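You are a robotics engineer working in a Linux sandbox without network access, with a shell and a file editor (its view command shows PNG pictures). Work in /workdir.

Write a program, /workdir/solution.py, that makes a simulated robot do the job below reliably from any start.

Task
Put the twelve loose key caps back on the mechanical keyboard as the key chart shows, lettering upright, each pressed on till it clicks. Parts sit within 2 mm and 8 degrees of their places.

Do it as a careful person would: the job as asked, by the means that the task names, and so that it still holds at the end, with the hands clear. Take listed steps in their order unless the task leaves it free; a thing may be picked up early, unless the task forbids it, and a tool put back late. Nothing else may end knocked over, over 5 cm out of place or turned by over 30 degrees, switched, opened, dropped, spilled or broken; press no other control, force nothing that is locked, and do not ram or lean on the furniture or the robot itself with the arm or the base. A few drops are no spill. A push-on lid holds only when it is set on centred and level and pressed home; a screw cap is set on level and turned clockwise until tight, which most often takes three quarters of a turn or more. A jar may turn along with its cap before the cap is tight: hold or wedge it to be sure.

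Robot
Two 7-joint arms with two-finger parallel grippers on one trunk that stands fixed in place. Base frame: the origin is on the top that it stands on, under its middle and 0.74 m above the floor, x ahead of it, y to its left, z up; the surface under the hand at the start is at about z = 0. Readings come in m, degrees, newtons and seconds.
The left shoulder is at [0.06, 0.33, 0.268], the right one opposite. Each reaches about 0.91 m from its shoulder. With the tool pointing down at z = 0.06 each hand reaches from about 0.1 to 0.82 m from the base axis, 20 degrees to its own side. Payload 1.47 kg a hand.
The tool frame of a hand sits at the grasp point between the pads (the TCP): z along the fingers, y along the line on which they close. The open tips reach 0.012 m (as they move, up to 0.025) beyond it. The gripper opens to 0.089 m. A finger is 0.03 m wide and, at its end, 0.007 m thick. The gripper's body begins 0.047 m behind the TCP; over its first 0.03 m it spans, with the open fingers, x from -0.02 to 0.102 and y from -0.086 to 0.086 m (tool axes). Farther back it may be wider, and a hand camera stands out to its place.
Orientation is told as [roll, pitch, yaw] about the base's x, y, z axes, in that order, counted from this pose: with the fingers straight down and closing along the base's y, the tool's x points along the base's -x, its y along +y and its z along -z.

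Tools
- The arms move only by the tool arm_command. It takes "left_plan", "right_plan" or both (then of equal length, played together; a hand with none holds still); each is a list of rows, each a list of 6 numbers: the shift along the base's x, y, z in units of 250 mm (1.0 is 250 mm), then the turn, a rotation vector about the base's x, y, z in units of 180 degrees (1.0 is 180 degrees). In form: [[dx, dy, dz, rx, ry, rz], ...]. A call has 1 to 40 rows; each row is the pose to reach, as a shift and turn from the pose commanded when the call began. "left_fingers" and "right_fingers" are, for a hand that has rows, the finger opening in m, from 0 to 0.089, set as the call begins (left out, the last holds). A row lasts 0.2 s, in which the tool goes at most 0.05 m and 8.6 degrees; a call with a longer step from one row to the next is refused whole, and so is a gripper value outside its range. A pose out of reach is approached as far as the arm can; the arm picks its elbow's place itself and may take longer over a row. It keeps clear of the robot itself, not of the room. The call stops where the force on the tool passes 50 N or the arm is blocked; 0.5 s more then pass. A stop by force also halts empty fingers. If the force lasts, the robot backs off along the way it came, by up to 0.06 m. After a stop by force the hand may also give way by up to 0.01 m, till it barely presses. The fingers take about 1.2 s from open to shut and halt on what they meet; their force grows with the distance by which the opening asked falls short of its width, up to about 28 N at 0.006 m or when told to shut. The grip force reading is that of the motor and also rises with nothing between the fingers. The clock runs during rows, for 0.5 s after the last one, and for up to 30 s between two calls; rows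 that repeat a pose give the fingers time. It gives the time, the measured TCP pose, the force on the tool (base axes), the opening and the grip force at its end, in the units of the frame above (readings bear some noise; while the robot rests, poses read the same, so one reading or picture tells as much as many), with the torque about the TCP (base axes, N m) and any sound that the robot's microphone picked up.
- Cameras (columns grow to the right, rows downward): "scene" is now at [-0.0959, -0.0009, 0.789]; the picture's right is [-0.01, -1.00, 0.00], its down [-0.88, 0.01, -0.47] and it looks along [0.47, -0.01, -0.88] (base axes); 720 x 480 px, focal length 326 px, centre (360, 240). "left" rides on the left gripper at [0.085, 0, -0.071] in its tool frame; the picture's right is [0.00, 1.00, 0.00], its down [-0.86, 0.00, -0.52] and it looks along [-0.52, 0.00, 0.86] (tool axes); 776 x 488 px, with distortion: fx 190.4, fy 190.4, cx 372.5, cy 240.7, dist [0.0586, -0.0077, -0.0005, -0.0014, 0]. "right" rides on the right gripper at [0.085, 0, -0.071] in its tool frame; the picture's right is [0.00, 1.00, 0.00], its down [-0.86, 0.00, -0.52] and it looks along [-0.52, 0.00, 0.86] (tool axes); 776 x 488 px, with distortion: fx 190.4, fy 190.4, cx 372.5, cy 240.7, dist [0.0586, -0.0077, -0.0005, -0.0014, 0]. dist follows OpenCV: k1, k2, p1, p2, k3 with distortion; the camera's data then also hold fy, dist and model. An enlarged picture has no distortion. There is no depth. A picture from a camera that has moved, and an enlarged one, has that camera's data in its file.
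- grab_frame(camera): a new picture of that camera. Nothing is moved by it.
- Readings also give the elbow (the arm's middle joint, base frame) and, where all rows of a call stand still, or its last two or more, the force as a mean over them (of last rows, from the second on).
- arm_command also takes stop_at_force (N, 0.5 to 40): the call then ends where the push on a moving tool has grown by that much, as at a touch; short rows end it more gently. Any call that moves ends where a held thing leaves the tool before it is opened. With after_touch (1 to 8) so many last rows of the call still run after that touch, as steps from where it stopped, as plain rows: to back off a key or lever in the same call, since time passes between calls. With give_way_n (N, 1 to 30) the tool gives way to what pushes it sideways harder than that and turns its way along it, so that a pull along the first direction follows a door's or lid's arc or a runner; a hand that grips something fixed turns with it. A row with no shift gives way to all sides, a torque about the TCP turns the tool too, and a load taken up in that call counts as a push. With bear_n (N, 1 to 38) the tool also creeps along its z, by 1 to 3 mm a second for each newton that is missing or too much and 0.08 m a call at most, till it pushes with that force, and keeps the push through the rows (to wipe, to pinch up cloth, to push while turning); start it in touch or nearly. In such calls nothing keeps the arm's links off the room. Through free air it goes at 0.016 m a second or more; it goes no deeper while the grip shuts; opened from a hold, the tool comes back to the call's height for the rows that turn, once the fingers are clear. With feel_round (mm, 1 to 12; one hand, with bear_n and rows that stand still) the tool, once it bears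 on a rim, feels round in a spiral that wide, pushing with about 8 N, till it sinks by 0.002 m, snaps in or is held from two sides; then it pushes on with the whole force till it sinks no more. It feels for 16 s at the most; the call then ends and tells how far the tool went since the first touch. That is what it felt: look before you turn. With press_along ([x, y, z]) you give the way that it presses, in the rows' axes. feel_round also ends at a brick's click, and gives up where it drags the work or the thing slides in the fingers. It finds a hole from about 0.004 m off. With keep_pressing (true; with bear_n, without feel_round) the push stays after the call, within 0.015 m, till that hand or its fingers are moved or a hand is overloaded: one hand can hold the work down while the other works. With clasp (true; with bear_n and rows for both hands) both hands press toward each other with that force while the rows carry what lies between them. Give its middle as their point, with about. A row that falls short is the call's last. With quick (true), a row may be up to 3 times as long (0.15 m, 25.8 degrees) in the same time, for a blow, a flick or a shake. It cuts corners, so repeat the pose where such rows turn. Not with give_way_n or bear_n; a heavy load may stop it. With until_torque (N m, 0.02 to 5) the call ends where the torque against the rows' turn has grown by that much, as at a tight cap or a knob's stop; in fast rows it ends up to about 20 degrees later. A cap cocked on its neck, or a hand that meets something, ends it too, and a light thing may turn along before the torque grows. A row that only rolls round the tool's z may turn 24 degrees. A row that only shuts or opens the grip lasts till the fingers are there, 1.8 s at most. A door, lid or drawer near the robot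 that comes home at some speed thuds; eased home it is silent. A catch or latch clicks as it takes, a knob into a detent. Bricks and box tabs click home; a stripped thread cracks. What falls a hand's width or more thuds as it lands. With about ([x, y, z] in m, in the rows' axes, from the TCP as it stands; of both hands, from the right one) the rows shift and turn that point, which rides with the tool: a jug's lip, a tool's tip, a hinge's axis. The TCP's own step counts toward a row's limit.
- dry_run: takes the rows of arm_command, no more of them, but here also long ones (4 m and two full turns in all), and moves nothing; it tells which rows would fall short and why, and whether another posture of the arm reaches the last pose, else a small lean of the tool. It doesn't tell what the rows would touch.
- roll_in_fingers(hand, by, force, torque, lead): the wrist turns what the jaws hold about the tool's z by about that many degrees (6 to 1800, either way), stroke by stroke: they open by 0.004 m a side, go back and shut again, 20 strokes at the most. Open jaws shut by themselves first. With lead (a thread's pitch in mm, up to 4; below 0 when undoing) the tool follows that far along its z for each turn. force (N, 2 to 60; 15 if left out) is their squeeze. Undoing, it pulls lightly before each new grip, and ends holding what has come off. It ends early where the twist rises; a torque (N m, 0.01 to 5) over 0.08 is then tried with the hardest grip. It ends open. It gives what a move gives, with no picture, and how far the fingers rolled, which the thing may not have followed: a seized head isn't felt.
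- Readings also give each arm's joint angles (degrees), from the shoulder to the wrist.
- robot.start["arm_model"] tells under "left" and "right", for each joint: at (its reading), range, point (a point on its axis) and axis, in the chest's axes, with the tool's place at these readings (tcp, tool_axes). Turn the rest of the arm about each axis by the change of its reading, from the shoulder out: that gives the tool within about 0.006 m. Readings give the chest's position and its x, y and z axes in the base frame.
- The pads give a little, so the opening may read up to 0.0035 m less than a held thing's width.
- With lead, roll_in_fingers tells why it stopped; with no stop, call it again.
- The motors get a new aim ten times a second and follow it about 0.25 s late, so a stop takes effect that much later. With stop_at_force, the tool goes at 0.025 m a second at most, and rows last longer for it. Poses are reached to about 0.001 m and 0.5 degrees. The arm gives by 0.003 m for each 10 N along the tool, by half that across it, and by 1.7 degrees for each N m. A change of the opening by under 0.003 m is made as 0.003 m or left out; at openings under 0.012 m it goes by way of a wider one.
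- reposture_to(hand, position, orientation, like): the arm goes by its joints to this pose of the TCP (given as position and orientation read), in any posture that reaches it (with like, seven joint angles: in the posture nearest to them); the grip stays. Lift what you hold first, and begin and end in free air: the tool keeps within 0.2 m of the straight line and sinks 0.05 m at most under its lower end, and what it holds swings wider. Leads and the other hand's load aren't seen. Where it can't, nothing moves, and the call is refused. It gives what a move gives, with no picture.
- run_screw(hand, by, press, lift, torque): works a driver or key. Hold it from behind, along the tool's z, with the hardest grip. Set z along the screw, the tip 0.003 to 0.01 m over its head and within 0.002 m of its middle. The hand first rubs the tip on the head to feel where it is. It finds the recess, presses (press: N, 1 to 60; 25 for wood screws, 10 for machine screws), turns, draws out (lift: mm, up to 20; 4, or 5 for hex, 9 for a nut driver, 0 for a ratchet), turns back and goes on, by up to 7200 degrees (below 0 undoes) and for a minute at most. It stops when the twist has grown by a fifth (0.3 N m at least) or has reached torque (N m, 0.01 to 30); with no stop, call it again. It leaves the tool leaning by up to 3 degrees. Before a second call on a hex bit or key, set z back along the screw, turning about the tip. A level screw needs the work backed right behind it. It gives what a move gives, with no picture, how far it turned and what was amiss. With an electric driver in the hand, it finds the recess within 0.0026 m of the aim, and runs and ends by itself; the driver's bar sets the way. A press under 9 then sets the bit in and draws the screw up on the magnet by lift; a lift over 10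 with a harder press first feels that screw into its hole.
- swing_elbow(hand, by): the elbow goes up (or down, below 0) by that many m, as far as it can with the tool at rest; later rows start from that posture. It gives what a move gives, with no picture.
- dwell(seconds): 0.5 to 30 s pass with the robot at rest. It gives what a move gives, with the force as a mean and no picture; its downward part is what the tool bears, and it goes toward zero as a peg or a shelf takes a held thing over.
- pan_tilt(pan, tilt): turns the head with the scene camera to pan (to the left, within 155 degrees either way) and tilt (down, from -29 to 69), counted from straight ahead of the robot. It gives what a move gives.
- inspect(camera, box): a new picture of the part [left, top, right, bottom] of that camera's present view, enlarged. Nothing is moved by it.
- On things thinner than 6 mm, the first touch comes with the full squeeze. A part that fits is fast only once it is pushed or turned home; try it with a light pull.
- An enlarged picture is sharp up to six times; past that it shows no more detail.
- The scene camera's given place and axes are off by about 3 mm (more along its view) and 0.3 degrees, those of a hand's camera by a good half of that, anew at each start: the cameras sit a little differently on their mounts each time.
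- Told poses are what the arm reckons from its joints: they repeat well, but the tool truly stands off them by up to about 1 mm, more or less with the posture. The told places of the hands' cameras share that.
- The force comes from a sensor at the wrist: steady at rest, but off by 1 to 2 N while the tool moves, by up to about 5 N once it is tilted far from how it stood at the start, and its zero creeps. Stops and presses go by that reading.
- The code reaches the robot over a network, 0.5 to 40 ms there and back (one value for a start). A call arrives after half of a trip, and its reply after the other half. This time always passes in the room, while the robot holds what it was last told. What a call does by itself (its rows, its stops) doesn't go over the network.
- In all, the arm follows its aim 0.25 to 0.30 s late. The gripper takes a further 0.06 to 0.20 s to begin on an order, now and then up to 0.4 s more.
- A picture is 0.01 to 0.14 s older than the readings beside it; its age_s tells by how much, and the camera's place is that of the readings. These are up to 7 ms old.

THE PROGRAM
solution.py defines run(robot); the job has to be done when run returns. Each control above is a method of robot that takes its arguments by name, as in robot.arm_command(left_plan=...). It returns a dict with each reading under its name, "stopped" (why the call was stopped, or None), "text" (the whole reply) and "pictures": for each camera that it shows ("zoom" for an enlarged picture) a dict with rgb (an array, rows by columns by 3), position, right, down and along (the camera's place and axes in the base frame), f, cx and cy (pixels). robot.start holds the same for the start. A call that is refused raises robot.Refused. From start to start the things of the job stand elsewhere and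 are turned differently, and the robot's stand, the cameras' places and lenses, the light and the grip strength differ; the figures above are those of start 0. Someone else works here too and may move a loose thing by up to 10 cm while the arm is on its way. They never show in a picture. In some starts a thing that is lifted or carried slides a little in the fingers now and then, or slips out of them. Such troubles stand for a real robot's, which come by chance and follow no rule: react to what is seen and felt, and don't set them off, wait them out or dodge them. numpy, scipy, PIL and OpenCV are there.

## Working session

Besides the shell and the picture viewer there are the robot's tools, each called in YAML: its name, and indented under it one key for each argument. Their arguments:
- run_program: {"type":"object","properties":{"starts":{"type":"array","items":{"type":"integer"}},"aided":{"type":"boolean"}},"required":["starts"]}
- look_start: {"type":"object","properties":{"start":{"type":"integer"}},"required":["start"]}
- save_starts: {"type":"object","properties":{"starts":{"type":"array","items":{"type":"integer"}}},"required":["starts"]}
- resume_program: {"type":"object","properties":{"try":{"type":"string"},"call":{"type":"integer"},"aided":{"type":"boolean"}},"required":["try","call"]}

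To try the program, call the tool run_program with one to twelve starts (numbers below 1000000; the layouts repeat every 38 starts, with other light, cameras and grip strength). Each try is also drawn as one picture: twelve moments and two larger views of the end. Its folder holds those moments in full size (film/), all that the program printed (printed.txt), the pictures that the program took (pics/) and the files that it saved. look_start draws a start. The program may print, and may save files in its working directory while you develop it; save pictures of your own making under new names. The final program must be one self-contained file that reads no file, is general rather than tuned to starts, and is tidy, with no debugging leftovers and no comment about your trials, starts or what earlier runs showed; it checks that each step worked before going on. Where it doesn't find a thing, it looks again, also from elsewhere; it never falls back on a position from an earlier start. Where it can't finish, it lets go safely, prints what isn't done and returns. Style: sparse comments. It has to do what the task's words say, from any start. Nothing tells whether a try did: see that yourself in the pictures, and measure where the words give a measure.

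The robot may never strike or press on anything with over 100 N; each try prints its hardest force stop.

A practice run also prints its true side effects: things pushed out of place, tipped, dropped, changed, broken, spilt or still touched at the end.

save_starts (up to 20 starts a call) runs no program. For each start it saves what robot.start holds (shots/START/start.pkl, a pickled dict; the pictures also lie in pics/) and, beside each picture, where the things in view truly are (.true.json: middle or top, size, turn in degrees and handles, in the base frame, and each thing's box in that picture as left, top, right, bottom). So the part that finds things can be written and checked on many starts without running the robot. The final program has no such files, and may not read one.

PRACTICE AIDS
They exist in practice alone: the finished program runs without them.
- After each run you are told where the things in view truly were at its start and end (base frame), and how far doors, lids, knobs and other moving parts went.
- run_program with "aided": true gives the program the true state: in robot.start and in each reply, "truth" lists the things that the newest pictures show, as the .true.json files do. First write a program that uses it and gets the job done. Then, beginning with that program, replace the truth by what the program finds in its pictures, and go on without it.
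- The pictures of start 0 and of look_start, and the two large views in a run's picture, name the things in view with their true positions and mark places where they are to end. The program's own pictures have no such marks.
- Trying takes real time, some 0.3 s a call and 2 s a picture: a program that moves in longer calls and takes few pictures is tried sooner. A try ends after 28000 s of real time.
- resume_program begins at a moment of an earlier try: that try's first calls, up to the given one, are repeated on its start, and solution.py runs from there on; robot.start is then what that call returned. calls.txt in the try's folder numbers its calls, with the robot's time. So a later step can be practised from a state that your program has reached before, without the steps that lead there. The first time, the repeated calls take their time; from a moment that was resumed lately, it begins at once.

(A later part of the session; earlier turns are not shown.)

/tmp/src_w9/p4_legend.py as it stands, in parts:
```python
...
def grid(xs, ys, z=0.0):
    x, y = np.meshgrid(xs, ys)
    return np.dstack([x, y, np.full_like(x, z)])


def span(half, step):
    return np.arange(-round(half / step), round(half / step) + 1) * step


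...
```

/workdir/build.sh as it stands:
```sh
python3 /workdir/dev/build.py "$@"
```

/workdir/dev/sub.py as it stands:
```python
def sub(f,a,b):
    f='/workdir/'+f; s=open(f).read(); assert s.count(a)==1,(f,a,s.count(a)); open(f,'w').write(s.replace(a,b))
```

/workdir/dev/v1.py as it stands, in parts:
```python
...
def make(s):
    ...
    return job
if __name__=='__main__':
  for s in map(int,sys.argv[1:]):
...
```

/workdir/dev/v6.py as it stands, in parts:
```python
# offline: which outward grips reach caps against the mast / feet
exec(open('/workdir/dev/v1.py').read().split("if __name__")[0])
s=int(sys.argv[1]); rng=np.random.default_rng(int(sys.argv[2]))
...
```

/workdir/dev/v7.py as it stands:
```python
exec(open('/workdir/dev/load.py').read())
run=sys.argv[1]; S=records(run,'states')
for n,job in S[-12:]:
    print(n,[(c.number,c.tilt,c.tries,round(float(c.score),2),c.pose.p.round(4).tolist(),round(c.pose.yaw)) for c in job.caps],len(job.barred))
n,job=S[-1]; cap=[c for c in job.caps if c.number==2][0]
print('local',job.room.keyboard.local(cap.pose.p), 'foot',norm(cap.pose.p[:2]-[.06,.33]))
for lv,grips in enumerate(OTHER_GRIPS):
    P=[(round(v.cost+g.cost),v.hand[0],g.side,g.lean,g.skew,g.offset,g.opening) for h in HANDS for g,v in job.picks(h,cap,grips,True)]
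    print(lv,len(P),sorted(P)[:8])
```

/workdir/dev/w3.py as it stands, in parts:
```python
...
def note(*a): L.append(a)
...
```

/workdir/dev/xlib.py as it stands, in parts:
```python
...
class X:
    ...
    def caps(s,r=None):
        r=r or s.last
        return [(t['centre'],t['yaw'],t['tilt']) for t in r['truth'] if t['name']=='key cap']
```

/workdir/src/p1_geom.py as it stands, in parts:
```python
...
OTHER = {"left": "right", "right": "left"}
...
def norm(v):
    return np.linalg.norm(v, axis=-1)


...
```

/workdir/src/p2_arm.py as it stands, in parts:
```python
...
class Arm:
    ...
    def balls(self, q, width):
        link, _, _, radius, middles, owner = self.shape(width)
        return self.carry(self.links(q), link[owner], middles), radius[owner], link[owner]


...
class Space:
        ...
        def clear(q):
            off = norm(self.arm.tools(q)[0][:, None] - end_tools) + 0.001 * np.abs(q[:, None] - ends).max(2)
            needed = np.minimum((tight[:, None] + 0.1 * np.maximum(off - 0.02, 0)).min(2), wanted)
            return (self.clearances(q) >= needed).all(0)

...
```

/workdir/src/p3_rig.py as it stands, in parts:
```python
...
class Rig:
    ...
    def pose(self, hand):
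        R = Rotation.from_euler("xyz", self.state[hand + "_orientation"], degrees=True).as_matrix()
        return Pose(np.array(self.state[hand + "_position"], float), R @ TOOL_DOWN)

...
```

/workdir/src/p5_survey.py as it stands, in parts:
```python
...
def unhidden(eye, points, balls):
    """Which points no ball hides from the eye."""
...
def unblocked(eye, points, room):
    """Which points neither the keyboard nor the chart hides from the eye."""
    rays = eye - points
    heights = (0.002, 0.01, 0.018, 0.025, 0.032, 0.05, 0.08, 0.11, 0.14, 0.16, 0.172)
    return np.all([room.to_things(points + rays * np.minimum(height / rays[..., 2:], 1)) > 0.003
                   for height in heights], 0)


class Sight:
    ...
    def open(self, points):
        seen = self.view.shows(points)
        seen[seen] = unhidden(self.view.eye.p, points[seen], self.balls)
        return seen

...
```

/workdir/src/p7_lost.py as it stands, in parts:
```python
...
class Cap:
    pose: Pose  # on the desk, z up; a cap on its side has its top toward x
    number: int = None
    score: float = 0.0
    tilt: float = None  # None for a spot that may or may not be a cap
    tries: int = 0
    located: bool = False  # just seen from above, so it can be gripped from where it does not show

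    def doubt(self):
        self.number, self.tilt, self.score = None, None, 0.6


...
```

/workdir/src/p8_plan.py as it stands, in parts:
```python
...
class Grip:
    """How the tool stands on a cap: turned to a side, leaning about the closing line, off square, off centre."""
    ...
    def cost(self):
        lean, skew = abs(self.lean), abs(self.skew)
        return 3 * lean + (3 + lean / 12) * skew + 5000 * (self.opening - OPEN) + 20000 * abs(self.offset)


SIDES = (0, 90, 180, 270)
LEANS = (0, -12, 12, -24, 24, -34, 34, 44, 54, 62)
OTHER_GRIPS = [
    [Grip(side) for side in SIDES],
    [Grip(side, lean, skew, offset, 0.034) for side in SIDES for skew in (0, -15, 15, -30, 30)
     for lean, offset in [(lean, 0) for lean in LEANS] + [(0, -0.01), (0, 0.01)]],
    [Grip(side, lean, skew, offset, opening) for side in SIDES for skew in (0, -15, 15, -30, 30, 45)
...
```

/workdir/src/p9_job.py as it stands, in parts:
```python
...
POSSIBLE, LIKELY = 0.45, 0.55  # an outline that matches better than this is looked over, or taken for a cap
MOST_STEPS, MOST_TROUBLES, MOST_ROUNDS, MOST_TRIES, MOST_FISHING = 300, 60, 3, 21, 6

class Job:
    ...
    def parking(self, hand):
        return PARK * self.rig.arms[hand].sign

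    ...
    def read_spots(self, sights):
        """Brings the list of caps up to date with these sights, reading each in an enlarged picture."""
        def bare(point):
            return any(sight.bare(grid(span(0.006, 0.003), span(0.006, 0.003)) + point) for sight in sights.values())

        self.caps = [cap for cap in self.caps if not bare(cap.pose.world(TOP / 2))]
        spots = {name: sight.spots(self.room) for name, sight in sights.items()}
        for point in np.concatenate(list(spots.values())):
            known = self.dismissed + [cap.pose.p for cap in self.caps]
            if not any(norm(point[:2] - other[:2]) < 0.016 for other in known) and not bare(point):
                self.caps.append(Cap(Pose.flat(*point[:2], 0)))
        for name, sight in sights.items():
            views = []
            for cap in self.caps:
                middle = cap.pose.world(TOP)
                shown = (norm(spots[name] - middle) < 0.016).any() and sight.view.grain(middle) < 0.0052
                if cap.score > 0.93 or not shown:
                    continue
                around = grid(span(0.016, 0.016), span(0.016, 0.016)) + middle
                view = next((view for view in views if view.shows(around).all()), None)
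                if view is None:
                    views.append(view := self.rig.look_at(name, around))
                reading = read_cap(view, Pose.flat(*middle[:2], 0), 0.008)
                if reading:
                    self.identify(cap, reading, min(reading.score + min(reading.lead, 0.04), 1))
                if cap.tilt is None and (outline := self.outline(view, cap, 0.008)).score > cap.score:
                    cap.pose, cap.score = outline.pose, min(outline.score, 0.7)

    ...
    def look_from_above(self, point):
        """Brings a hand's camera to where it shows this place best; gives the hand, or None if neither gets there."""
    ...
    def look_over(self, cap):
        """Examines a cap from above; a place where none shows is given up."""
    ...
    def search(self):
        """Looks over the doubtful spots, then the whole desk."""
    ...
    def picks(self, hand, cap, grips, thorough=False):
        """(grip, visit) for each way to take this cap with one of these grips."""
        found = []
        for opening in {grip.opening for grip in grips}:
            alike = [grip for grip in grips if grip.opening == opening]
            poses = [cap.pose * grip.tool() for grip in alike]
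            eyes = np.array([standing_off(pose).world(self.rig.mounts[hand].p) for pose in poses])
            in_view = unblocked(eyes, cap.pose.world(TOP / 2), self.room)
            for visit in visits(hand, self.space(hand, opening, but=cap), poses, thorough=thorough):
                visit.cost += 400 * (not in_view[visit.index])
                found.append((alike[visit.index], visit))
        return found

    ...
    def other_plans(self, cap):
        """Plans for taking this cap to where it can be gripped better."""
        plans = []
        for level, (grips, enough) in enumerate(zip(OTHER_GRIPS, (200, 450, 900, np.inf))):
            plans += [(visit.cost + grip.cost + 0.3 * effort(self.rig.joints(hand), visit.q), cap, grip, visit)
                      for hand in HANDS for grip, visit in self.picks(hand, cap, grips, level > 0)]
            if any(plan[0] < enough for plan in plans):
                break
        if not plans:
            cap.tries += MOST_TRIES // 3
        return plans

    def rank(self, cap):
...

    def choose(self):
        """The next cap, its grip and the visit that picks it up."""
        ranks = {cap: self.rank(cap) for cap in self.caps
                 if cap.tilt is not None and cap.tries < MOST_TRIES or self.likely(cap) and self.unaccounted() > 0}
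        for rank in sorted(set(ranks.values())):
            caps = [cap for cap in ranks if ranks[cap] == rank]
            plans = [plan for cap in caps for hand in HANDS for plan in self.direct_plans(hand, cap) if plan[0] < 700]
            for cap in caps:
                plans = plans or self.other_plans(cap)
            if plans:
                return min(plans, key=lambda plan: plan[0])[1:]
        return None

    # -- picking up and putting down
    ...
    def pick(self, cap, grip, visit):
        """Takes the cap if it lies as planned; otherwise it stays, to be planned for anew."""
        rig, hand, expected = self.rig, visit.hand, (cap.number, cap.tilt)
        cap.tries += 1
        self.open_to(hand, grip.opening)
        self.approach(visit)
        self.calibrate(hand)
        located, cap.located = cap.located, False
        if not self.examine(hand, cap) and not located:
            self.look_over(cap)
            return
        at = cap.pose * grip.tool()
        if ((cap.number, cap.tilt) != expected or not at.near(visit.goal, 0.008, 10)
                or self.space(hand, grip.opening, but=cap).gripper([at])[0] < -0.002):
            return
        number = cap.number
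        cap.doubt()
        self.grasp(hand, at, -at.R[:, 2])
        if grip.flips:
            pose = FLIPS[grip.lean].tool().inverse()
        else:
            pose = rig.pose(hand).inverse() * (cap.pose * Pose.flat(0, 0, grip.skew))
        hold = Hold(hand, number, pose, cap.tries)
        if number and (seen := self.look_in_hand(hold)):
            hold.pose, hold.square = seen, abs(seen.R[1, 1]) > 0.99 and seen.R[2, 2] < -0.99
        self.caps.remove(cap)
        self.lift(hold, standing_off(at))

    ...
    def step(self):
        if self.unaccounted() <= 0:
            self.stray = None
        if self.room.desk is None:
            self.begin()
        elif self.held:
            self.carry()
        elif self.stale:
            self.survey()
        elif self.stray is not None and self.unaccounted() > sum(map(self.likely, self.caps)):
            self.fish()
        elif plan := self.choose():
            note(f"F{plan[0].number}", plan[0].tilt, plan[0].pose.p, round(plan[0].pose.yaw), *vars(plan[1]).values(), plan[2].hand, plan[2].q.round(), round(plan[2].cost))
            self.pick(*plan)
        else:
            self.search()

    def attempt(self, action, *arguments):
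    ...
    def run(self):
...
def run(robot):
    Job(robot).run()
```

```bash
cd /workdir && cat > dev/g1.py <<'EOF'
import glob,re,collections
D=collections.defaultdict(list)
for f in sorted(glob.glob('runs/*/notes.txt')):
    cur=None
    for l in open(f):
        m=re.match(r'F(\w+) (\w+) \[.*?\] (-?\d+) (-?\d+) (-?\d+) (-?\d+) (\S+) (\S+) (True|False) (left|right)',l)
        if m: cur=(m[2],int(m[5]),abs(int(m[6])),abs(float(m[7])),float(m[8]),m[9]); continue
        if l.startswith('@'): cur=None
        if cur and l.startswith('  gripped'):
            D[cur].append((float(l.split()[1]),f.split('/')[1])); cur=None
for k in sorted(D):
    v=D[k]
    if k[5]=='True' or (k[1]==0 and k[2]==0): print(k,len(v),'fail',sum(w<.005 for w,_ in v)); continue
    print(k,len(v),'fail',[r for w,r in v if w<.005],[round(w*1000,1) for w,_ in v][:10])
EOF
python3 dev/g1.py
```

```text
('0', -34, 0, 0.0, 0.034, 'False') 29 fail [] [17.3, 16.8, 17.3, 17.2, 16.8, 16.8, 17.2, 17.2, 17.2, 16.7]
('0', -34, 0, 0.003, 0.034, 'False') 1 fail [] [16.7]
('0', -34, 15, 0.0, 0.034, 'False') 2 fail [] [17.2, 16.8]
('0', -34, 30, 0.0, 0.034, 'False') 7 fail [] [16.4, 16.5, 16.4, 16.1, 16.8, 15.6, 16.4]
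('0', -34, 30, 0.003, 0.034, 'False') 1 fail [] [15.6]
('0', -24, 0, 0.0, 0.034, 'False') 56 fail [] [16.8, 16.8, 16.8, 16.7, 16.7, 16.1, 16.8, 16.8, 16.8, 16.8]
('0', -24, 15, 0.0, 0.034, 'False') 1 fail [] [15.5]
('0', -24, 30, 0.0, 0.034, 'False') 4 fail [] [16.0, 21.2, 16.0, 21.6]
('0', -24, 30, 0.0, 0.05, 'False') 1 fail [] [16.1]
('0', -24, 30, 0.003, 0.034, 'False') 1 fail [] [15.7]
('0', -24, 45, 0.003, 0.034, 'False') 1 fail [] [21.3]
('0', -12, 0, 0.0, 0.034, 'False') 60 fail [] [16.3, 16.3, 16.5, 16.4, 16.0, 16.5, 16.1, 16.5, 16.4, 16.0]
('0', -12, 15, 0.0, 0.034, 'False') 8 fail [] [16.1, 16.4, 16.3, 16.4, 16.4, 16.5, 16.5, 16.4]
('0', 0, 0, 0.0, 0.03, 'False') 245 fail 2
('0', 0, 0, 0.0, 0.034, 'False') 12 fail 0
('0', 0, 0, 0.005, 0.03, 'False') 753 fail 5
('0', 0, 15, 0.0, 0.034, 'False') 3 fail [] [16.0, 15.8, 15.9]
('0', 12, 0, 0.0, 0.034, 'False') 18 fail ['049_start78'] [16.3, 16.3, 15.8, 16.4, 16.4, 16.4, 16.4, 16.4, 16.1, 16.4]
('0', 24, 0, 0.0, 0.034, 'False') 10 fail [] [16.3, 16.8, 16.4, 16.8, 16.8, 16.8, 16.6, 16.3, 16.8, 16.4]
('0', 34, 0, 0.0, 0.034, 'False') 12 fail [] [16.8, 16.5, 16.8, 17.2, 17.2, 17.2, 16.8, 16.8, 17.2, 16.8]
('0', 44, 0, 0.0, 0.034, 'False') 15 fail [] [16.8, 16.8, 16.7, 17.2, 17.3, 17.3, 17.2, 16.8, 16.8, 17.2]
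('0', 44, 15, 0.0, 0.034, 'False') 1 fail [] [17.0]
('0', 54, 0, 0.0, 0.034, 'False') 7 fail [] [17.2, 16.7, 17.2, 16.7, 17.2, 17.2, 17.3]
('0', 62, 0, 0.0, 0.034, 'False') 6 fail [] [17.2, 17.3, 17.2, 17.3, 17.1, 17.1]
('0', 62, 0, 0.003, 0.034, 'False') 1 fail ['042_start72'] [0.0]
('0', 62, 15, 0.0, 0.034, 'False') 2 fail [] [17.6, 17.6]
('0', 62, 30, 0.0, 0.034, 'False') 1 fail ['060_start190'] [0.0]
('101', -34, 0, 0.004, 0.03, 'True') 26 fail 0
('101', 0, 0, 0.0, 0.03, 'False') 4 fail 0
('101', 48, 0, 0.004, 0.03, 'True') 7 fail 0
('180', -34, 0, 0.0, 0.03, 'True') 14 fail 0
('180', 0, 0, 0.0, 0.03, 'False') 1 fail 0
('180', 0, 0, 0.01, 0.034, 'False') 1 fail 0
('180', 48, 0, 0.0, 0.03, 'True') 5 fail 0
```

```bash
cd /workdir && python3 - <<'EOF'
exec(open('dev/sub.py').read())
sub('src/p8_plan.py','(3 + lean / 12) * skew','(3 + (lean / 20) ** 2) * skew')
sub('src/p8_plan.py','''LEANS = (0, -12, 12, -24, 24, -34, 34, 44, 54, 62)
''','''LEANS = (0, -12, 12, -24, 24, -34, 34, 44, 54, 62)
OFFSETS = {0: (0, -0.005, 0.005, -0.01, 0.01), 12: (0, -0.004), 24: (0, -0.003)}
''')
sub('src/p8_plan.py','''     for lean, offset in [(lean, 0) for lean in LEANS] + [(0, -0.01), (0, 0.01)]],''','''     for lean in LEANS for offset in OFFSETS.get(abs(lean), (0,))],''')
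sub('src/p9_job.py','visit.cost += 400 * (not in_view[visit.index])','visit.cost += 200 * (not in_view[visit.index])')
sub('src/p9_job.py','min(reading.score + min(reading.lead, 0.04), 1))','min(reading.score + min(reading.lead, 0.04), 0.999))')
sub('src/p7_lost.py','''    score: float = 0.0
    tilt''','''    score: float = 0.0  # 1 once it was seen from near
    tilt''')
sub('src/p9_job.py','''        if not plans:
            cap.tries += MOST_TRIES // 3
        return plans
''','''        return plans
''')
sub('src/p9_job.py','''    def choose(self):
        """The next cap, its grip and the visit that picks it up."""''','''    def choose(self):
        """What to do next: pick a cap up, look over one that seems to lie awkwardly, or search."""''')
sub('src/p9_job.py','''            for cap in caps:
                plans = plans or self.other_plans(cap)
            if plans:
                return min(plans, key=lambda plan: plan[0])[1:]
        return None
''','''            while caps and not plans:
                plans = self.other_plans(cap := caps.pop(0))
                if cap.score < 1 and all(plan[0] > AWKWARD * (1 + self.rounds) for plan in plans):
                    return self.look_over, cap
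                cap.tries += 0 if plans else MOST_TRIES // 3
            if plans:
                return self.pick, *min(plans, key=lambda plan: plan[0])[1:]
        return self.search,
''')
sub('src/p9_job.py','''        elif plan := self.choose():
            note(f"F{plan[0].number}", plan[0].tilt, plan[0].pose.p, round(plan[0].pose.yaw), *vars(plan[1]).values(), plan[2].hand, plan[2].q.round(), round(plan[2].cost))
            self.pick(*plan)
        else:
            self.search()
''','''        else:
            action, *arguments = self.choose()
            action(*arguments)
''')
sub('src/p9_job.py','''        rig, hand, expected = self.rig, visit.hand, (cap.number, cap.tilt)
''','''        rig, hand, expected = self.rig, visit.hand, (cap.number, cap.tilt)
        note(f"F{cap.number}", cap.tilt, cap.pose.p, round(cap.pose.yaw), *vars(grip).values(), hand, visit.q.round(), round(visit.cost))
''')
sub('src/p9_job.py','''MOST_STEPS,''','''AWKWARD = 300  # a plan that costs more than this is only made for a cap that was seen from near
MOST_STEPS,''')
EOF
cat > dev/v9.py <<'EOF'
# offline: which caps of all layouts are awkward, with estimates off by up to 5 mm
exec(open('/workdir/dev/v1.py').read().split("if __name__")[0])
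rng=np.random.default_rng(0)
for s in map(int,sys.argv[1:]):
    job=make(s); seen=[]; job.approach=lambda v: seen.append(v)
    for cap in job.caps:
        p=cap.pose.p[:2].copy(); d=min(norm(p-[.06,.33]),norm(p-[.06,-.33]),norm(p)+.01)
        if d>.14: continue
        t=time.time(); plans=job.other_plans(cap); t=time.time()-t
        c,_,g,v=min(plans,key=lambda x:x[0]) if plans else (9999,0,Grip(0),None)
        if c<250: continue
        seen.clear(); h=job.look_from_above(cap.pose.p)
        sh=None
        if h:
            vv=seen[0]; eye=vv.above*job.rig.mounts[h]; patch=cap.pose.p+grid(span(.012,.012),span(.012,.012),.006)
            sh=(unblocked(eye.p,patch,job.room)&unhidden(eye.p,patch,job.rig.balls({h:vv.q,OTHER[h]:job.parking(OTHER[h])}))).mean().round(2),norm(eye.p-cap.pose.p).round(2)
        print(s,p,round(d*1000),round(c),v and v.hand[0],(g.side,g.lean,g.skew,g.offset,g.opening),v and round(v.cost),'look',h,sh,'t %.1f'%t,flush=True)
EOF
sh build.sh; (python3 dev/v9.py $(seq 0 2 37) > /tmp/v9a & python3 dev/v9.py $(seq 1 2 37) > /tmp/v9b; wait); cat /tmp/v9a /tmp/v9b | sort -n | sed 's/np.float64//g'; python3 dev/v7.py 060_start190 | tail -4
```

```text
2100 lines
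0 [ 0.126 -0.268] 91 374 l (90, -24, -30, 0, 0.034) 106 look left ((1.0), (0.34)) t 0.4
0 [-0.054  0.267] 130 293 l (90, -12, 15, 0, 0.034) 108 look left ((1.0), (0.32)) t 1.1
0 [0.151 0.257] 117 300 r (0, 24, 0, 0, 0.034) 166 look right ((1.0), (0.32)) t 0.5
2 [-0.001  0.249] 101 254 l (0, -34, 0, 0, 0.034) 83 look left ((1.0), (0.33)) t 0.7
5 [-0.009  0.245] 109 275 r (90, -24, 0, 0, 0.034) 137 look left ((1.0), (0.33)) t 1.2
5 [0.04  0.255] 78 590 r (0, -34, -15, 0.003, 0.034) 272 look right ((0.89), (0.36)) t 0.9
7 [0.019 0.237] 102 275 r (90, -24, 0, 0, 0.034) 138 look left ((1.0), (0.33)) t 1.1
8 [-0.041 -0.064] 86 379 l (270, -24, 15, 0, 0.034) 182 look left ((1.0), (0.32)) t 0.4
8 [0.016 0.084] 96 268 r (0, -12, 0, 0, 0.034) 175 look right ((1.0), (0.32)) t 1.5
11 [ 0.148 -0.287] 98 347 l (270, -24, 30, 0, 0.034) 84 look left ((1.0), (0.33)) t 0.4
12 [ 0.105 -0.255] 87 294 l (0, 44, 0, 0, 0.034) 93 look left ((1.0), (0.34)) t 0.3
12 [-0.032  0.274] 108 456 l (180, -34, -15, 0.003, 0.034) 138 look left ((1.0), (0.33)) t 1.4
27 [ 0.062 -0.242] 88 284 l (180, 44, 0, 0, 0.034) 81 look right ((1.0), (0.33)) t 0.5
30 [ 0.152 -0.337] 92 561 l (0, -24, 30, 0, 0.05) 207 look left ((1.0), (0.33)) t 1.2
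34 [ 0.048 -0.402] 73 380 r (0, 62, 0, 0, 0.034) 135 look right ((0.78), (0.37)) t 0.2
35 [ 0.041 -0.404] 76 371 r (270, 62, 0, 0, 0.034) 124 look right ((0.78), (0.36)) t 0.2
0 0 []
1 8 [(561, 'l', 180, -12, 0, -0.004, 0.034), (577, 'l', 180, -12, 0, -0.004, 0.034), (592, 'l', 180, -12, 0, -0.004, 0.034), (608, 'l', 180, -12, 0, -0.004, 0.034), (632, 'r', 180, -12, 0, -0.004, 0.034), (865, 'l', 180, 0, 0, -0.005, 0.034), (882, 'l', 180, 0, 0, -0.005, 0.034), (890, 'l', 180, 0, 0, -0.005, 0.034)]
2 0 []
3 0 []
```

```bash
cd /workdir && python3 - <<'EOF'
exec(open('dev/sub.py').read())
sub('src/p9_job.py','''    def choose(self):
        """What to do next: pick a cap up, look over one that seems to lie awkwardly, or search."""''','''    def fetch(self):
        """Picks the next cap up, looks over one that seems to lie awkwardly, or searches for one."""''')
sub('src/p9_job.py','return self.look_over, cap','return self.look_over(cap)')
sub('src/p9_job.py','return self.pick, *min(plans, key=lambda plan: plan[0])[1:]','return self.pick(*min(plans, key=lambda plan: plan[0])[1:])')
sub('src/p9_job.py','return self.search,','return self.search()')
sub('src/p9_job.py','''            action, *arguments = self.choose()
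            action(*arguments)
''','''            self.fetch()
''')
EOF
sh build.sh; grep -n "def fetch" -A20 src/p9_job.py
```

```text
2099 lines
324:    def fetch(self):
325-        """Picks the next cap up, looks over one that seems to lie awkwardly, or searches for one."""
326-        ranks = {cap: self.rank(cap) for cap in self.caps
327-                 if cap.tilt is not None and cap.tries < MOST_TRIES or self.likely(cap) and self.unaccounted() > 0}
328-        for rank in sorted(set(ranks.values())):
329-            caps = [cap for cap in ranks if ranks[cap] == rank]
330-            plans = [plan for cap in caps for hand in HANDS for plan in self.direct_plans(hand, cap) if plan[0] < 700]
331-            while caps and not plans:
332-                plans = self.other_plans(cap := caps.pop(0))
333-                if cap.score < 1 and all(plan[0] > AWKWARD * (1 + self.rounds) for plan in plans):
334-                    return self.look_over(cap)
335-                cap.tries += 0 if plans else MOST_TRIES // 3
336-            if plans:
337-                return self.pick(*min(plans, key=lambda plan: plan[0])[1:])
338-        return self.search()
339-
340-    # -- picking up and putting down
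341-
342-    def examine(self, hand, cap):
343-        """Finds out from just above what lies there, and how; false if nothing does."""
344-        def legible(reading):
```

run_program:
  starts: [190,228,233,240,258,224,225,236,239]

```text
start 190: the program ran to its end; ended at 758 s after 648 calls; force stops 0; side effects: none; picture: runs/061_start190/film.png
truly, at the start (base frame, m): key cap middle [0.181, 0.348, 0.006], turned -142.0 degrees; key cap middle [0.151, 0.257, 0.006], turned -92.0 degrees; key cap middle [0.126, -0.268, 0.006], turned 178.0 degrees; key cap middle [0.033, -0.155, 0.006], turned -111.0 degrees; key cap middle [0.052, -0.219, 0.006], turned 22.0 degrees; key cap middle [0.29, 0.37, 0.006], turned 106.0 degrees; key cap middle [0.124, -0.208, 0.006], turned 115.0 degrees; key cap middle [0.002, 0.161, 0.006], turned -6.0 degrees; key cap middle [-0.054, 0.267, 0.006], turned -69.0 degrees; key cap middle [0.224, 0.314, 0.006], turned 15.0 degrees; key cap middle [0.284, -0.261, 0.006], turned 7.0 degrees; key cap middle [0.287, 0.03, 0.006], turned -62.0 degrees; key chart middle [0.432, 0.037, 0.089], turned -95.0 degrees; colour ink cartridge middle [0.221, 0.749, 0.11], turned -90.0 degrees; black ink cartridge middle [0.221, 0.776, 0.11], turned -90.0 degrees; inkjet printer middle [0.24, 0.76, 0.063], turned -90.0 degrees
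truly, at the end (base frame, m): key cap middle [0.234, 0.176, 0.03], turned -90.0 degrees; key cap middle [0.234, 0.157, 0.03], turned -89.0 degrees; key cap middle [0.234, 0.138, 0.03], turned -90.0 degrees; key cap middle [0.234, 0.119, 0.03], turned -90.0 degrees; key cap middle [0.234, 0.091, 0.03], turned -90.0 degrees; key cap middle [0.235, 0.071, 0.03], turned -90.0 degrees; key cap middle [0.235, 0.052, 0.03], turned -90.0 degrees; key cap middle [0.235, 0.033, 0.03], turned -90.0 degrees; key cap middle [0.235, 0.005, 0.03], turned -90.0 degrees; key cap middle [0.235, -0.014, 0.03], turned -90.0 degrees; key cap middle [0.235, -0.033, 0.03], turned -89.0 degrees; key cap middle [0.235, -0.052, 0.03], turned -90.0 degrees
All twelve caps are on.

start 228: the program ran to its end; ended at 843 s after 746 calls; force stops 0; side effects: none; picture: runs/061_start228/film.png
truly, at the start (base frame, m): key cap middle [0.181, 0.348, 0.006], turned -142.0 degrees; key cap middle [0.151, 0.257, 0.006], turned -92.0 degrees; key cap middle [0.126, -0.268, 0.006], turned 178.0 degrees; key cap middle [0.033, -0.155, 0.006], turned -111.0 degrees; key cap middle [0.052, -0.219, 0.006], turned 22.0 degrees; key cap middle [0.29, 0.37, 0.006], turned 106.0 degrees; key cap middle [0.124, -0.208, 0.006], turned 115.0 degrees; key cap middle [0.002, 0.161, 0.006], turned -6.0 degrees; key cap middle [-0.054, 0.267, 0.006], turned -69.0 degrees; key cap middle [0.224, 0.314, 0.006], turned 15.0 degrees; key cap middle [0.284, -0.261, 0.006], turned 7.0 degrees; key cap middle [0.287, 0.03, 0.006], turned -62.0 degrees; key chart middle [0.432, 0.037, 0.089], turned -95.0 degrees; mechanical keyboard middle [0.18, 0.05, 0.018], turned -90.0 degrees;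 colour ink cartridge middle [0.221, 0.749, 0.11], turned -90.0 degrees; black ink cartridge middle [0.221, 0.776, 0.11], turned -90.0 degrees
truly, at the end (base frame, m): key cap middle [0.235, 0.177, 0.03], turned -90.0 degrees; key cap middle [0.235, 0.157, 0.03], turned -90.0 degrees; key cap middle [0.235, 0.138, 0.03], turned -90.0 degrees; key cap middle [0.235, 0.119, 0.03], turned -90.0 degrees; key cap middle [0.235, 0.091, 0.03], turned -90.0 degrees; key cap middle [0.235, 0.072, 0.03], turned -90.0 degrees; key cap middle [0.235, 0.053, 0.03], turned -90.0 degrees; key cap middle [0.235, 0.034, 0.03], turned -90.0 degrees; key cap middle [0.235, 0.005, 0.03], turned -90.0 degrees; key cap middle [0.235, -0.014, 0.03], turned -90.0 degrees; key cap middle [0.235, -0.033, 0.03], turned -89.0 degrees; key cap middle [0.235, -0.052, 0.03], turned -89.0 degrees
TROUBLE a cap slipped out of the fingers
TROUBLE the right hand does not get there
All twelve caps are on.

start 233: the program ran to its end; ended at 716 s after 642 calls; force stops 0; side effects: none; picture: runs/061_start233/film.png
truly, at the start (base frame, m): key cap middle [0.235, 0.353, 0.006], turned -172.0 degrees; key cap middle [0.168, 0.29, 0.006], turned 165.0 degrees; key cap middle [0.263, -0.256, 0.006], turned -90.0 degrees; key cap middle [0.02, -0.227, 0.006], turned 100.0 degrees; key cap middle [0.031, -0.087, 0.006], turned -98.0 degrees; key cap middle [0.403, 0.301, 0.006], turned 43.0 degrees; key cap middle [0.322, -0.04, 0.006], turned -109.0 degrees; key cap middle [-0.009, 0.245, 0.006], turned 7.0 degrees; key cap middle [0.04, 0.255, 0.006], turned 96.0 degrees; key cap middle [0.329, 0.157, 0.006], turned 169.0 degrees; key cap middle [0.143, -0.282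, 0.006], turned -145.0 degrees; key cap middle [0.28, -0.115, 0.006], turned -141.0 degrees; key chart middle [0.44, 0.043, 0.089], turned -88.0 degrees; mechanical keyboard middle [0.18, 0.05, 0.018], turned -90.0 degrees
truly, at the end (base frame, m): key cap middle [0.235, 0.176, 0.03], turned -90.0 degrees; key cap middle [0.235, 0.157, 0.03], turned -90.0 degrees; key cap middle [0.235, 0.138, 0.03], turned -90.0 degrees; key cap middle [0.235, 0.119, 0.03], turned -90.0 degrees; key cap middle [0.235, 0.09, 0.03], turned -91.0 degrees; key cap middle [0.235, 0.071, 0.03], turned -90.0 degrees; key cap middle [0.235, 0.052, 0.03], turned -90.0 degrees; key cap middle [0.235, 0.033, 0.03], turned -90.0 degrees; key cap middle [0.235, 0.005, 0.03], turned -90.0 degrees; key cap middle [0.235, -0.014, 0.03], turned -90.0 degrees; key cap middle [0.235, -0.033, 0.03], turned -90.0 degrees; key cap middle [0.235, -0.052, 0.03], turned -90.0 degrees
TROUBLE the right hand cannot go on from there
TROUBLE the left hand cannot go on from there
All twelve caps are on.

start 240: the program ran to its end; ended at 730 s after 646 calls; force stops 0; side effects: none; picture: runs/061_start240/film.png
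truly, at the start (base frame, m): key cap middle [0.355, 0.291, 0.006], turned 114.0 degrees; key cap middle [0.309, 0.185, 0.006], turned -86.0 degrees; key cap middle [0.22, -0.471, 0.006], turned 170.0 degrees; key cap middle [0.17, -0.303, 0.006], turned -2.0 degrees; key cap middle [0.105, -0.255, 0.006], turned 58.0 degrees; key cap middle [0.43, 0.188, 0.006], turned 123.0 degrees; key cap middle [0.231, -0.302, 0.006], turned -135.0 degrees; key cap middle [0.113, -0.092, 0.006], turned -161.0 degrees; key cap middle [-0.032, 0.274, 0.006], turned -86.0 degrees; key cap middle [0.288, 0.235, 0.006], turned -146.0 degrees; key cap middle [0.313, -0.364, 0.006], turned -25.0 degrees; key cap middle [0.281, -0.308, 0.006], turned 147.0 degrees; key chart middle [0.475, -0.125, 0.089], turned -96.0 degrees; mechanical keyboard middle [0.23, -0.05, 0.018], turned -90.0 degrees
truly, at the end (base frame, m): key cap middle [0.284, 0.076, 0.03], turned -90.0 degrees; key cap middle [0.284, 0.057, 0.03], turned -90.0 degrees; key cap middle [0.284, 0.038, 0.03], turned -90.0 degrees; key cap middle [0.284, 0.019, 0.03], turned -90.0 degrees; key cap middle [0.284, -0.009, 0.03], turned -90.0 degrees; key cap middle [0.284, -0.028, 0.03], turned -90.0 degrees; key cap middle [0.284, -0.048, 0.03], turned -90.0 degrees; key cap middle [0.284, -0.067, 0.03], turned -90.0 degrees; key cap middle [0.284, -0.095, 0.03], turned -90.0 degrees; key cap middle [0.285, -0.114, 0.03], turned -90.0 degrees; key cap middle [0.285, -0.133, 0.03], turned -90.0 degrees; key cap middle [0.285, -0.152, 0.03], turned -90.0 degrees
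TROUBLE the left hand cannot go on from there
TROUBLE no clear way for the right arm
TROUBLE the left hand cannot go on from there
TROUBLE the left hand does not reach
TROUBLE the left hand cannot go on from there
All twelve caps are on.

start 258: the program ran to its end; ended at 525 s after 489 calls; force stops 0; side effects: none; picture: runs/061_start258/film.png
truly, at the start (base frame, m): key cap middle [0.345, -0.1, 0.006], turned -174.0 degrees; key cap middle [0.283, -0.155, 0.006], turned 29.0 degrees; key cap middle [0.245, -0.67, 0.006], turned -162.0 degrees; key cap middle [0.187, -0.667, 0.006], turned 112.0 degrees; key cap middle [0.153, -0.337, 0.006], turned 140.0 degrees; key cap middle [0.318, 0.021, 0.006], turned 150.0 degrees; key cap middle [0.161, -0.586, 0.006], turned -81.0 degrees; key cap middle [0.098, -0.249, 0.006], turned 74.0 degrees; key cap middle [0.162, -0.071, 0.006], turned 94.0 degrees; key cap middle [0.459, -0.112, 0.006], turned 26.0 degrees; key cap middle [0.401, -0.665, 0.006], turned 154.0 degrees; key cap middle [0.391, -0.604, 0.006], turned 172.0 degrees; key chart middle [0.542, -0.391, 0.089], turned -76.0 degrees; colour ink cartridge middle [0.321, 0.299, 0.11], turned -90.0 degrees; clogged print head middle [0.316, 0.31, 0.095], turned -90.0 degrees; inkjet printer middle [0.34, 0.31, 0.063], turned -90.0 degrees
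truly, at the end (base frame, m): key cap middle [0.335, -0.274, 0.03], turned -90.0 degrees; key cap middle [0.335, -0.293, 0.03], turned -90.0 degrees; key cap middle [0.335, -0.312, 0.03], turned -90.0 degrees; key cap middle [0.335, -0.331, 0.03], turned -90.0 degrees; key cap middle [0.335, -0.36, 0.03], turned -90.0 degrees; key cap middle [0.335, -0.379, 0.03], turned -90.0 degrees; key cap middle [0.335, -0.398, 0.03], turned -90.0 degrees; key cap middle [0.335, -0.417, 0.03], turned -90.0 degrees; key cap middle [0.335, -0.445, 0.03], turned -91.0 degrees; key cap middle [0.335, -0.464, 0.03], turned -90.0 degrees; key cap middle [0.335, -0.483, 0.03], turned -90.0 degrees; key cap middle [0.335, -0.502, 0.03], turned -90.0 degrees
All twelve caps are on.

start 224: the program ran to its end; ended at 624 s after 563 calls; force stops 0; side effects: none; picture: runs/061_start224/film.png
truly, at the start (base frame, m): key cap middle [0.158, 0.17, 0.006], turned 42.0 degrees; key cap middle [0.087, 0.076, 0.006], turned 1.0 degrees; key cap middle [0.187, -0.448, 0.006], turned -89.0 degrees; key cap middle [0.222, -0.486, 0.006], turned 3.0 degrees; key cap middle [0.048, -0.402, 0.006], turned -92.0 degrees; key cap middle [0.304, 0.166, 0.006], turned 64.0 degrees; key cap middle [0.269, -0.417, 0.006], turned -20.0 degrees; key cap middle [0.092, -0.071, 0.006], turned 29.0 degrees; key cap middle [0.245, 0.114, 0.006], turned 90.0 degrees; key cap middle [0.331, 0.055, 0.006], turned 145.0 degrees; key cap middle [0.313, -0.507, 0.006], turned -120.0 degrees; key cap middle [0.351, -0.23, 0.006], turned 130.0 degrees; key chart middle [0.474, -0.165, 0.089], turned -89.0 degrees; mechanical keyboard middle [0.23, -0.15, 0.018], turned -90.0 degrees
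truly, at the end (base frame, m): key cap middle [0.284, -0.024, 0.03], turned -90.0 degrees; key cap middle [0.284, -0.043, 0.03], turned -90.0 degrees; key cap middle [0.284, -0.062, 0.03], turned -89.0 degrees; key cap middle [0.284, -0.081, 0.03], turned -91.0 degrees; key cap middle [0.284, -0.11, 0.03], turned -90.0 degrees; key cap middle [0.284, -0.129, 0.03], turned -90.0 degrees; key cap middle [0.284, -0.148, 0.03], turned -89.0 degrees; key cap middle [0.284, -0.167, 0.03], turned -90.0 degrees; key cap middle [0.284, -0.196, 0.03], turned -90.0 degrees; key cap middle [0.284, -0.215, 0.03], turned -90.0 degrees; key cap middle [0.284, -0.234, 0.03], turned -90.0 degrees; key cap middle [0.284, -0.253, 0.03], turned -89.0 degrees
All twelve caps are on.

start 225: the program ran to its end; ended at 581 s after 559 calls; force stops 0; side effects: none; picture: runs/061_start225/film.png
truly, at the start (base frame, m): key cap middle [0.392, -0.112, 0.006], turned 32.0 degrees; key cap middle [0.125, -0.107, 0.006], turned 33.0 degrees; key cap middle [0.145, -0.718, 0.006], turned 55.0 degrees; key cap middle [0.22, -0.701, 0.006], turned 97.0 degrees; key cap middle [0.041, -0.404, 0.006], turned -14.0 degrees; key cap middle [0.388, -0.059, 0.006], turned 39.0 degrees; key cap middle [0.164, -0.471, 0.006], turned -168.0 degrees; key cap middle [0.088, -0.236, 0.006], turned -104.0 degrees; key cap middle [0.251, -0.071, 0.006], turned 147.0 degrees; key cap middle [0.382, -0.336, 0.006], turned -151.0 degrees; key cap middle [0.251, -0.591, 0.006], turned -25.0 degrees; key cap middle [0.422, -0.475, 0.006], turned 3.0 degrees; key chart middle [0.556, -0.298, 0.089], turned -84.0 degrees; mechanical keyboard middle [0.28, -0.3, 0.018], turned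 -90.0 degrees
truly, at the end (base frame, m): key cap middle [0.335, -0.174, 0.03], turned -90.0 degrees; key cap middle [0.335, -0.193, 0.03], turned -90.0 degrees; key cap middle [0.335, -0.213, 0.03], turned -90.0 degrees; key cap middle [0.335, -0.232, 0.03], turned -90.0 degrees; key cap middle [0.335, -0.26, 0.03], turned -90.0 degrees; key cap middle [0.335, -0.279, 0.03], turned -90.0 degrees; key cap middle [0.335, -0.298, 0.03], turned -90.0 degrees; key cap middle [0.335, -0.317, 0.03], turned -91.0 degrees; key cap middle [0.335, -0.346, 0.03], turned -91.0 degrees; key cap middle [0.335, -0.365, 0.03], turned -90.0 degrees; key cap middle [0.335, -0.384, 0.03], turned -90.0 degrees; key cap middle [0.335, -0.403, 0.03], turned -90.0 degrees
All twelve caps are on.

start 236: the program ran to its end; ended at 661 s after 603 calls; force stops 0; side effects: none; picture: runs/061_start236/film.png
truly, at the start (base frame, m): key cap middle [0.183, 0.305, 0.006], turned -109.0 degrees; key cap middle [0.332, 0.27, 0.006], turned 52.0 degrees; key cap middle [0.193, -0.316, 0.006], turned -157.0 degrees; key cap middle [0.139, -0.171, 0.006], turned 129.0 degrees; key cap middle [-0.041, -0.064, 0.006], turned 140.0 degrees; key cap middle [0.287, 0.431, 0.006], turned 146.0 degrees; key cap middle [0.161, -0.215, 0.006], turned -128.0 degrees; key cap middle [0.016, 0.084, 0.006], turned -118.0 degrees; key cap middle [0.186, 0.373, 0.006], turned 71.0 degrees; key cap middle [0.342, 0.209, 0.006], turned 105.0 degrees; key cap middle [0.295, -0.194, 0.006], turned -160.0 degrees; key cap middle [0.319, -0.261, 0.006], turned 166.0 degrees; key chart middle [0.457, 0.126, 0.089], turned -91.0 degrees; mechanical keyboard middle [0.23, 0.05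, 0.018], turned -90.0 degrees
truly, at the end (base frame, m): key cap middle [0.285, 0.176, 0.03], turned -90.0 degrees; key cap middle [0.285, 0.157, 0.03], turned -90.0 degrees; key cap middle [0.285, 0.138, 0.03], turned -90.0 degrees; key cap middle [0.285, 0.119, 0.03], turned -90.0 degrees; key cap middle [0.285, 0.091, 0.03], turned -90.0 degrees; key cap middle [0.285, 0.072, 0.03], turned -90.0 degrees; key cap middle [0.285, 0.052, 0.03], turned -90.0 degrees; key cap middle [0.285, 0.033, 0.03], turned -90.0 degrees; key cap middle [0.285, 0.005, 0.03], turned -90.0 degrees; key cap middle [0.285, -0.014, 0.03], turned -90.0 degrees; key cap middle [0.285, -0.033, 0.03], turned -90.0 degrees; key cap middle [0.285, -0.052, 0.03], turned -90.0 degrees
All twelve caps are on.

start 239: the program ran to its end; ended at 566 s after 540 calls; force stops 0; side effects: none; picture: runs/061_start239/film.png
truly, at the start (base frame, m): key cap middle [0.321, -0.079, 0.006], turned 26.0 degrees; key cap middle [0.36, -0.162, 0.006], turned -130.0 degrees; key cap middle [0.24, -0.661, 0.006], turned -154.0 degrees; key cap middle [0.11, -0.724, 0.006], turned 13.0 degrees; key cap middle [0.181, -0.449, 0.006], turned -35.0 degrees; key cap middle [0.412, -0.116, 0.006], turned -31.0 degrees; key cap middle [0.172, -0.589, 0.006], turned 85.0 degrees; key cap middle [0.148, -0.287, 0.006], turned -99.0 degrees; key cap middle [0.208, -0.105, 0.006], turned 71.0 degrees; key cap middle [0.408, -0.237, 0.006], turned 164.0 degrees; key cap middle [0.355, -0.67, 0.006], turned -94.0 degrees; key cap middle [0.382, -0.46, 0.006], turned -110.0 degrees; key chart middle [0.516, -0.338, 0.089], turned -89.0 degrees; colour ink cartridge middle [0.321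, 0.299, 0.11], turned -90.0 degrees; inkjet printer middle [0.34, 0.31, 0.063], turned -90.0 degrees; clogged print head middle [0.316, 0.31, 0.095], turned -90.0 degrees
truly, at the end (base frame, m): key cap middle [0.335, -0.273, 0.03], turned -91.0 degrees; key cap middle [0.335, -0.292, 0.03], turned -90.0 degrees; key cap middle [0.335, -0.311, 0.03], turned -90.0 degrees; key cap middle [0.335, -0.331, 0.03], turned -90.0 degrees; key cap middle [0.335, -0.359, 0.03], turned -90.0 degrees; key cap middle [0.335, -0.378, 0.03], turned -90.0 degrees; key cap middle [0.335, -0.397, 0.03], turned -90.0 degrees; key cap middle [0.335, -0.416, 0.03], turned -90.0 degrees; key cap middle [0.335, -0.445, 0.03], turned -90.0 degrees; key cap middle [0.335, -0.464, 0.03], turned -90.0 degrees; key cap middle [0.335, -0.483, 0.03], turned -90.0 degrees; key cap middle [0.335, -0.502, 0.03], turned -90.0 degrees
TROUBLE no cap is between the fingers
All twelve caps are on.
```

```bash
cd /workdir; for r in 240 233 239 228; do echo == $r; grep -v "^     " runs/061_start$r/notes.txt | grep -B5 -A0 "TROUBLE" | cut -c1-170; done; grep -c lookout runs/061*/notes.txt; grep -h -A4 lookout runs/061*/notes.txt | grep -E "examine|outline"
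```

```text
== 240
  travel left 5 5 off 4.0 t 386.6
  examine 9 0.974 0.112 [-0.9  1.2  0. ] -0.3
@ 367 t 386.6
F9 0 [-0.033   0.2754  0.    ] -85 180 -34 -15 0.003 0.034 False left [ 98. -22.  26. 168.  21.  67.   4.] 146
  travel left 2 2 off 1.0 t 393.6
TROUBLE the left hand cannot go on from there
--
  travel left 2 3 off 0.4 t 402.6
  keyboard 0.74 [230.8 -50. ] -89.8 0.81 [226.8 -48. ] -89.8 0.82 [225.9 -50.6] -89.9
survey [ 0.2268 -0.05    0.    ] -89.8341 True [(0, 0.6), (3, 1.0), (4, 0.99), (9, 1.0)]
@ 386 t 404.2
F9 0 [-0.033   0.2754  0.    ] -85 180 -24 -30 0 0.034 False right [ 82.  58.  50.  79. 108. -60.  86.] 187
TROUBLE no clear way for the right arm
--
  keyboard 0.74 [230.8 -50. ] -89.8 0.82 [226.8 -47.9] -89.8 0.82 [225.8 -50.6] -89.9
survey [ 0.2268 -0.05    0.    ] -89.8326 True [(0, 0.6), (3, 1.0), (4, 0.99), (9, 1.0)]
@ 397 t 421.9
F9 0 [-0.033   0.2754  0.    ] -85 180 -24 -30 0 0.034 False left [-121.  -30.  -97.  152.  156.  -49. -129.] 214
  travel left 3 7 off 4.9 t 440.9
TROUBLE the left hand cannot go on from there
--
  on slot 4 0.983 [ 0.7 -0.3  0. ] -0.0
@ 533 t 589.5
F9 0 [-0.033   0.2754  0.    ] -85 180 -34 -30 0 0.034 False left [130. -19.  -0. 167.   9.  65.   8.] 195
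  travel left 5 5 off 3.6 t 599.2
  examine 9 0.984 0.119 [1.2 0.  0. ] -0.1
TROUBLE the left hand does not reach
--
  travel left 2 2 off 0.5 t 623.2
  examine 9 0.973 0.114 [-1.7 -0.1  0. ] -0.3
@ 563 t 623.2
F9 0 [-0.0338  0.2741  0.    ] -85 0 34 -15 0 0.034 False left [ 121.  -21.   -0.  169.   12.   65. -168.] 253
  travel left 3 3 off 1.6 t 629.0
TROUBLE the left hand cannot go on from there
== 233
  examine 9 0.960 0.110 [-0.7  4.5  0. ] 0.3
@ 480 t 512.1
F9 0 [0.0405 0.2543 0.    ] 96 0 -34 -15 0.003 0.034 False right [  49.   28.   40.  125. -100.   18.  -86.] 230
  travel left 1 1 off 0.1 t 518.0
  travel right 5 5 off 0.2 t 527.8
TROUBLE the right hand cannot go on from there
--
  keyboard 0.79 [179.   45.7] -90.3 0.76 [178.6  50.9] -89.9 0.84 [179.9  50.6] -90.2
survey [0.179  0.0506 0.    ] -90.2407 True [(0, 0.0), (0, 0.01), (0, 0.05), (0, 0.07), (0, 0.07), (0, 0.37), (8, 1.0), (9, 1.0)]
@ 506 t 542.5
F9 0 [0.0405 0.2543 0.    ] 96 0 -34 -15 0.003 0.034 False left [ 78. -24.  26. 170.  11.  67.  -8.] 261
  travel left 2 3 off 1.3 t 552.1
TROUBLE the left hand cannot go on from there
== 239
@ 255 t 248.6
F7 0 [ 0.1759 -0.5885  0.    ] 85 0 0 0 -0.005 0.03 False right [-40. -22. -30. 166. -19.  35.  43.] 38
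  travel right 2 2 off 0.6 t 253.8
  examine 7 0.990 0.100 [-3.9  0.2 -0. ] 0.1
  gripped 0.0 21.7 [ 0.3  0.3 -0.2] False
TROUBLE no cap is between the fingers
== 228
  examine 3 0.986 0.076 [-0.  -0.1 -0. ] 0.0
  gripped 0.0211 27.5 [-0.   0.3  0.4] False
  in hand 3 0.967 p [ 8.2  0.1 30.7] r -25.3 w 0.0211
@ 199 t 207.4
  DROP at [ 0.2346 -0.1874  0.0713] stopped (left hand): the held thing left the tool; the commanded pose is now the measured one None
TROUBLE a cap slipped out of the fingers
--
@ 248 t 258.1
F2 0 [0.154 0.26  0.   ] -92 270 -24 15 0 0.034 False right [55. 49. 25. 76.  2. 69. 60.] 75
  travel left 1 2 off 0.4 t 265.0
  travel right 2 2 off 0.4 t 268.9
  examine 2 0.963 0.105 [-3.1 -3.6  0. ] 0.6
TROUBLE the right hand does not get there
runs/061_start190/notes.txt:1
runs/061_start224/notes.txt:1
runs/061_start225/notes.txt:1
runs/061_start228/notes.txt:1
runs/061_start233/notes.txt:2
runs/061_start236/notes.txt:1
runs/061_start239/notes.txt:1
runs/061_start240/notes.txt:2
runs/061_start258/notes.txt:1
  examine 3 0.982 0.072 [-5.   4.2  0. ] 0.7
  examine 5 0.978 0.070 [0.8 3.6 0. ] -0.0
  examine 5 0.977 0.078 [-1.7 -3.8 -0. ] -0.2
  examine 3 0.963 0.072 [-3.  -1.7  0. ] 0.3
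  outline 0 0.03 [  8.1 -29.9   0. ] -177
  examine 9 0.960 0.110 [-0.7  4.5  0. ] 0.3
  examine 5 0.980 0.075 [ 3.6 -3.4  0. ] -0.2
  examine 8 0.981 0.078 [-1.5 -0.6  0. ] -0.1
  examine 9 0.974 0.112 [-0.9  1.2  0. ] -0.3
  examine 9 0.973 0.114 [-1.7 -0.1  0. ] -0.3
  examine 5 0.979 0.077 [-0.2  4.1  0. ] -0.1
```

```bash
cd /workdir && cat > dev/x6.py <<'EOF'
def experiment(job):
    global MOST_ROUNDS
    MOST_ROUNDS = 1
    real, rank, pick = Job.unaccounted, Job.rank, Job.pick
    Job.unaccounted = lambda self: max(real(self), 0) + 1
    fetch = Job.fetch

    def skipping(self):
        for cap in self.caps:
            if cap.number:
                cap.tries = 99
        return fetch(self)

    def picking(self, cap, grip, visit):
        print("PICK", cap.tilt, round(float(cap.score), 2), cap.pose.p.round(3))
        return pick(self, cap, grip, visit)

    Job.fetch, Job.pick = skipping, picking
    job.run()
EOF
sh build.sh exp=x6.py
```

```text
2120 lines
```

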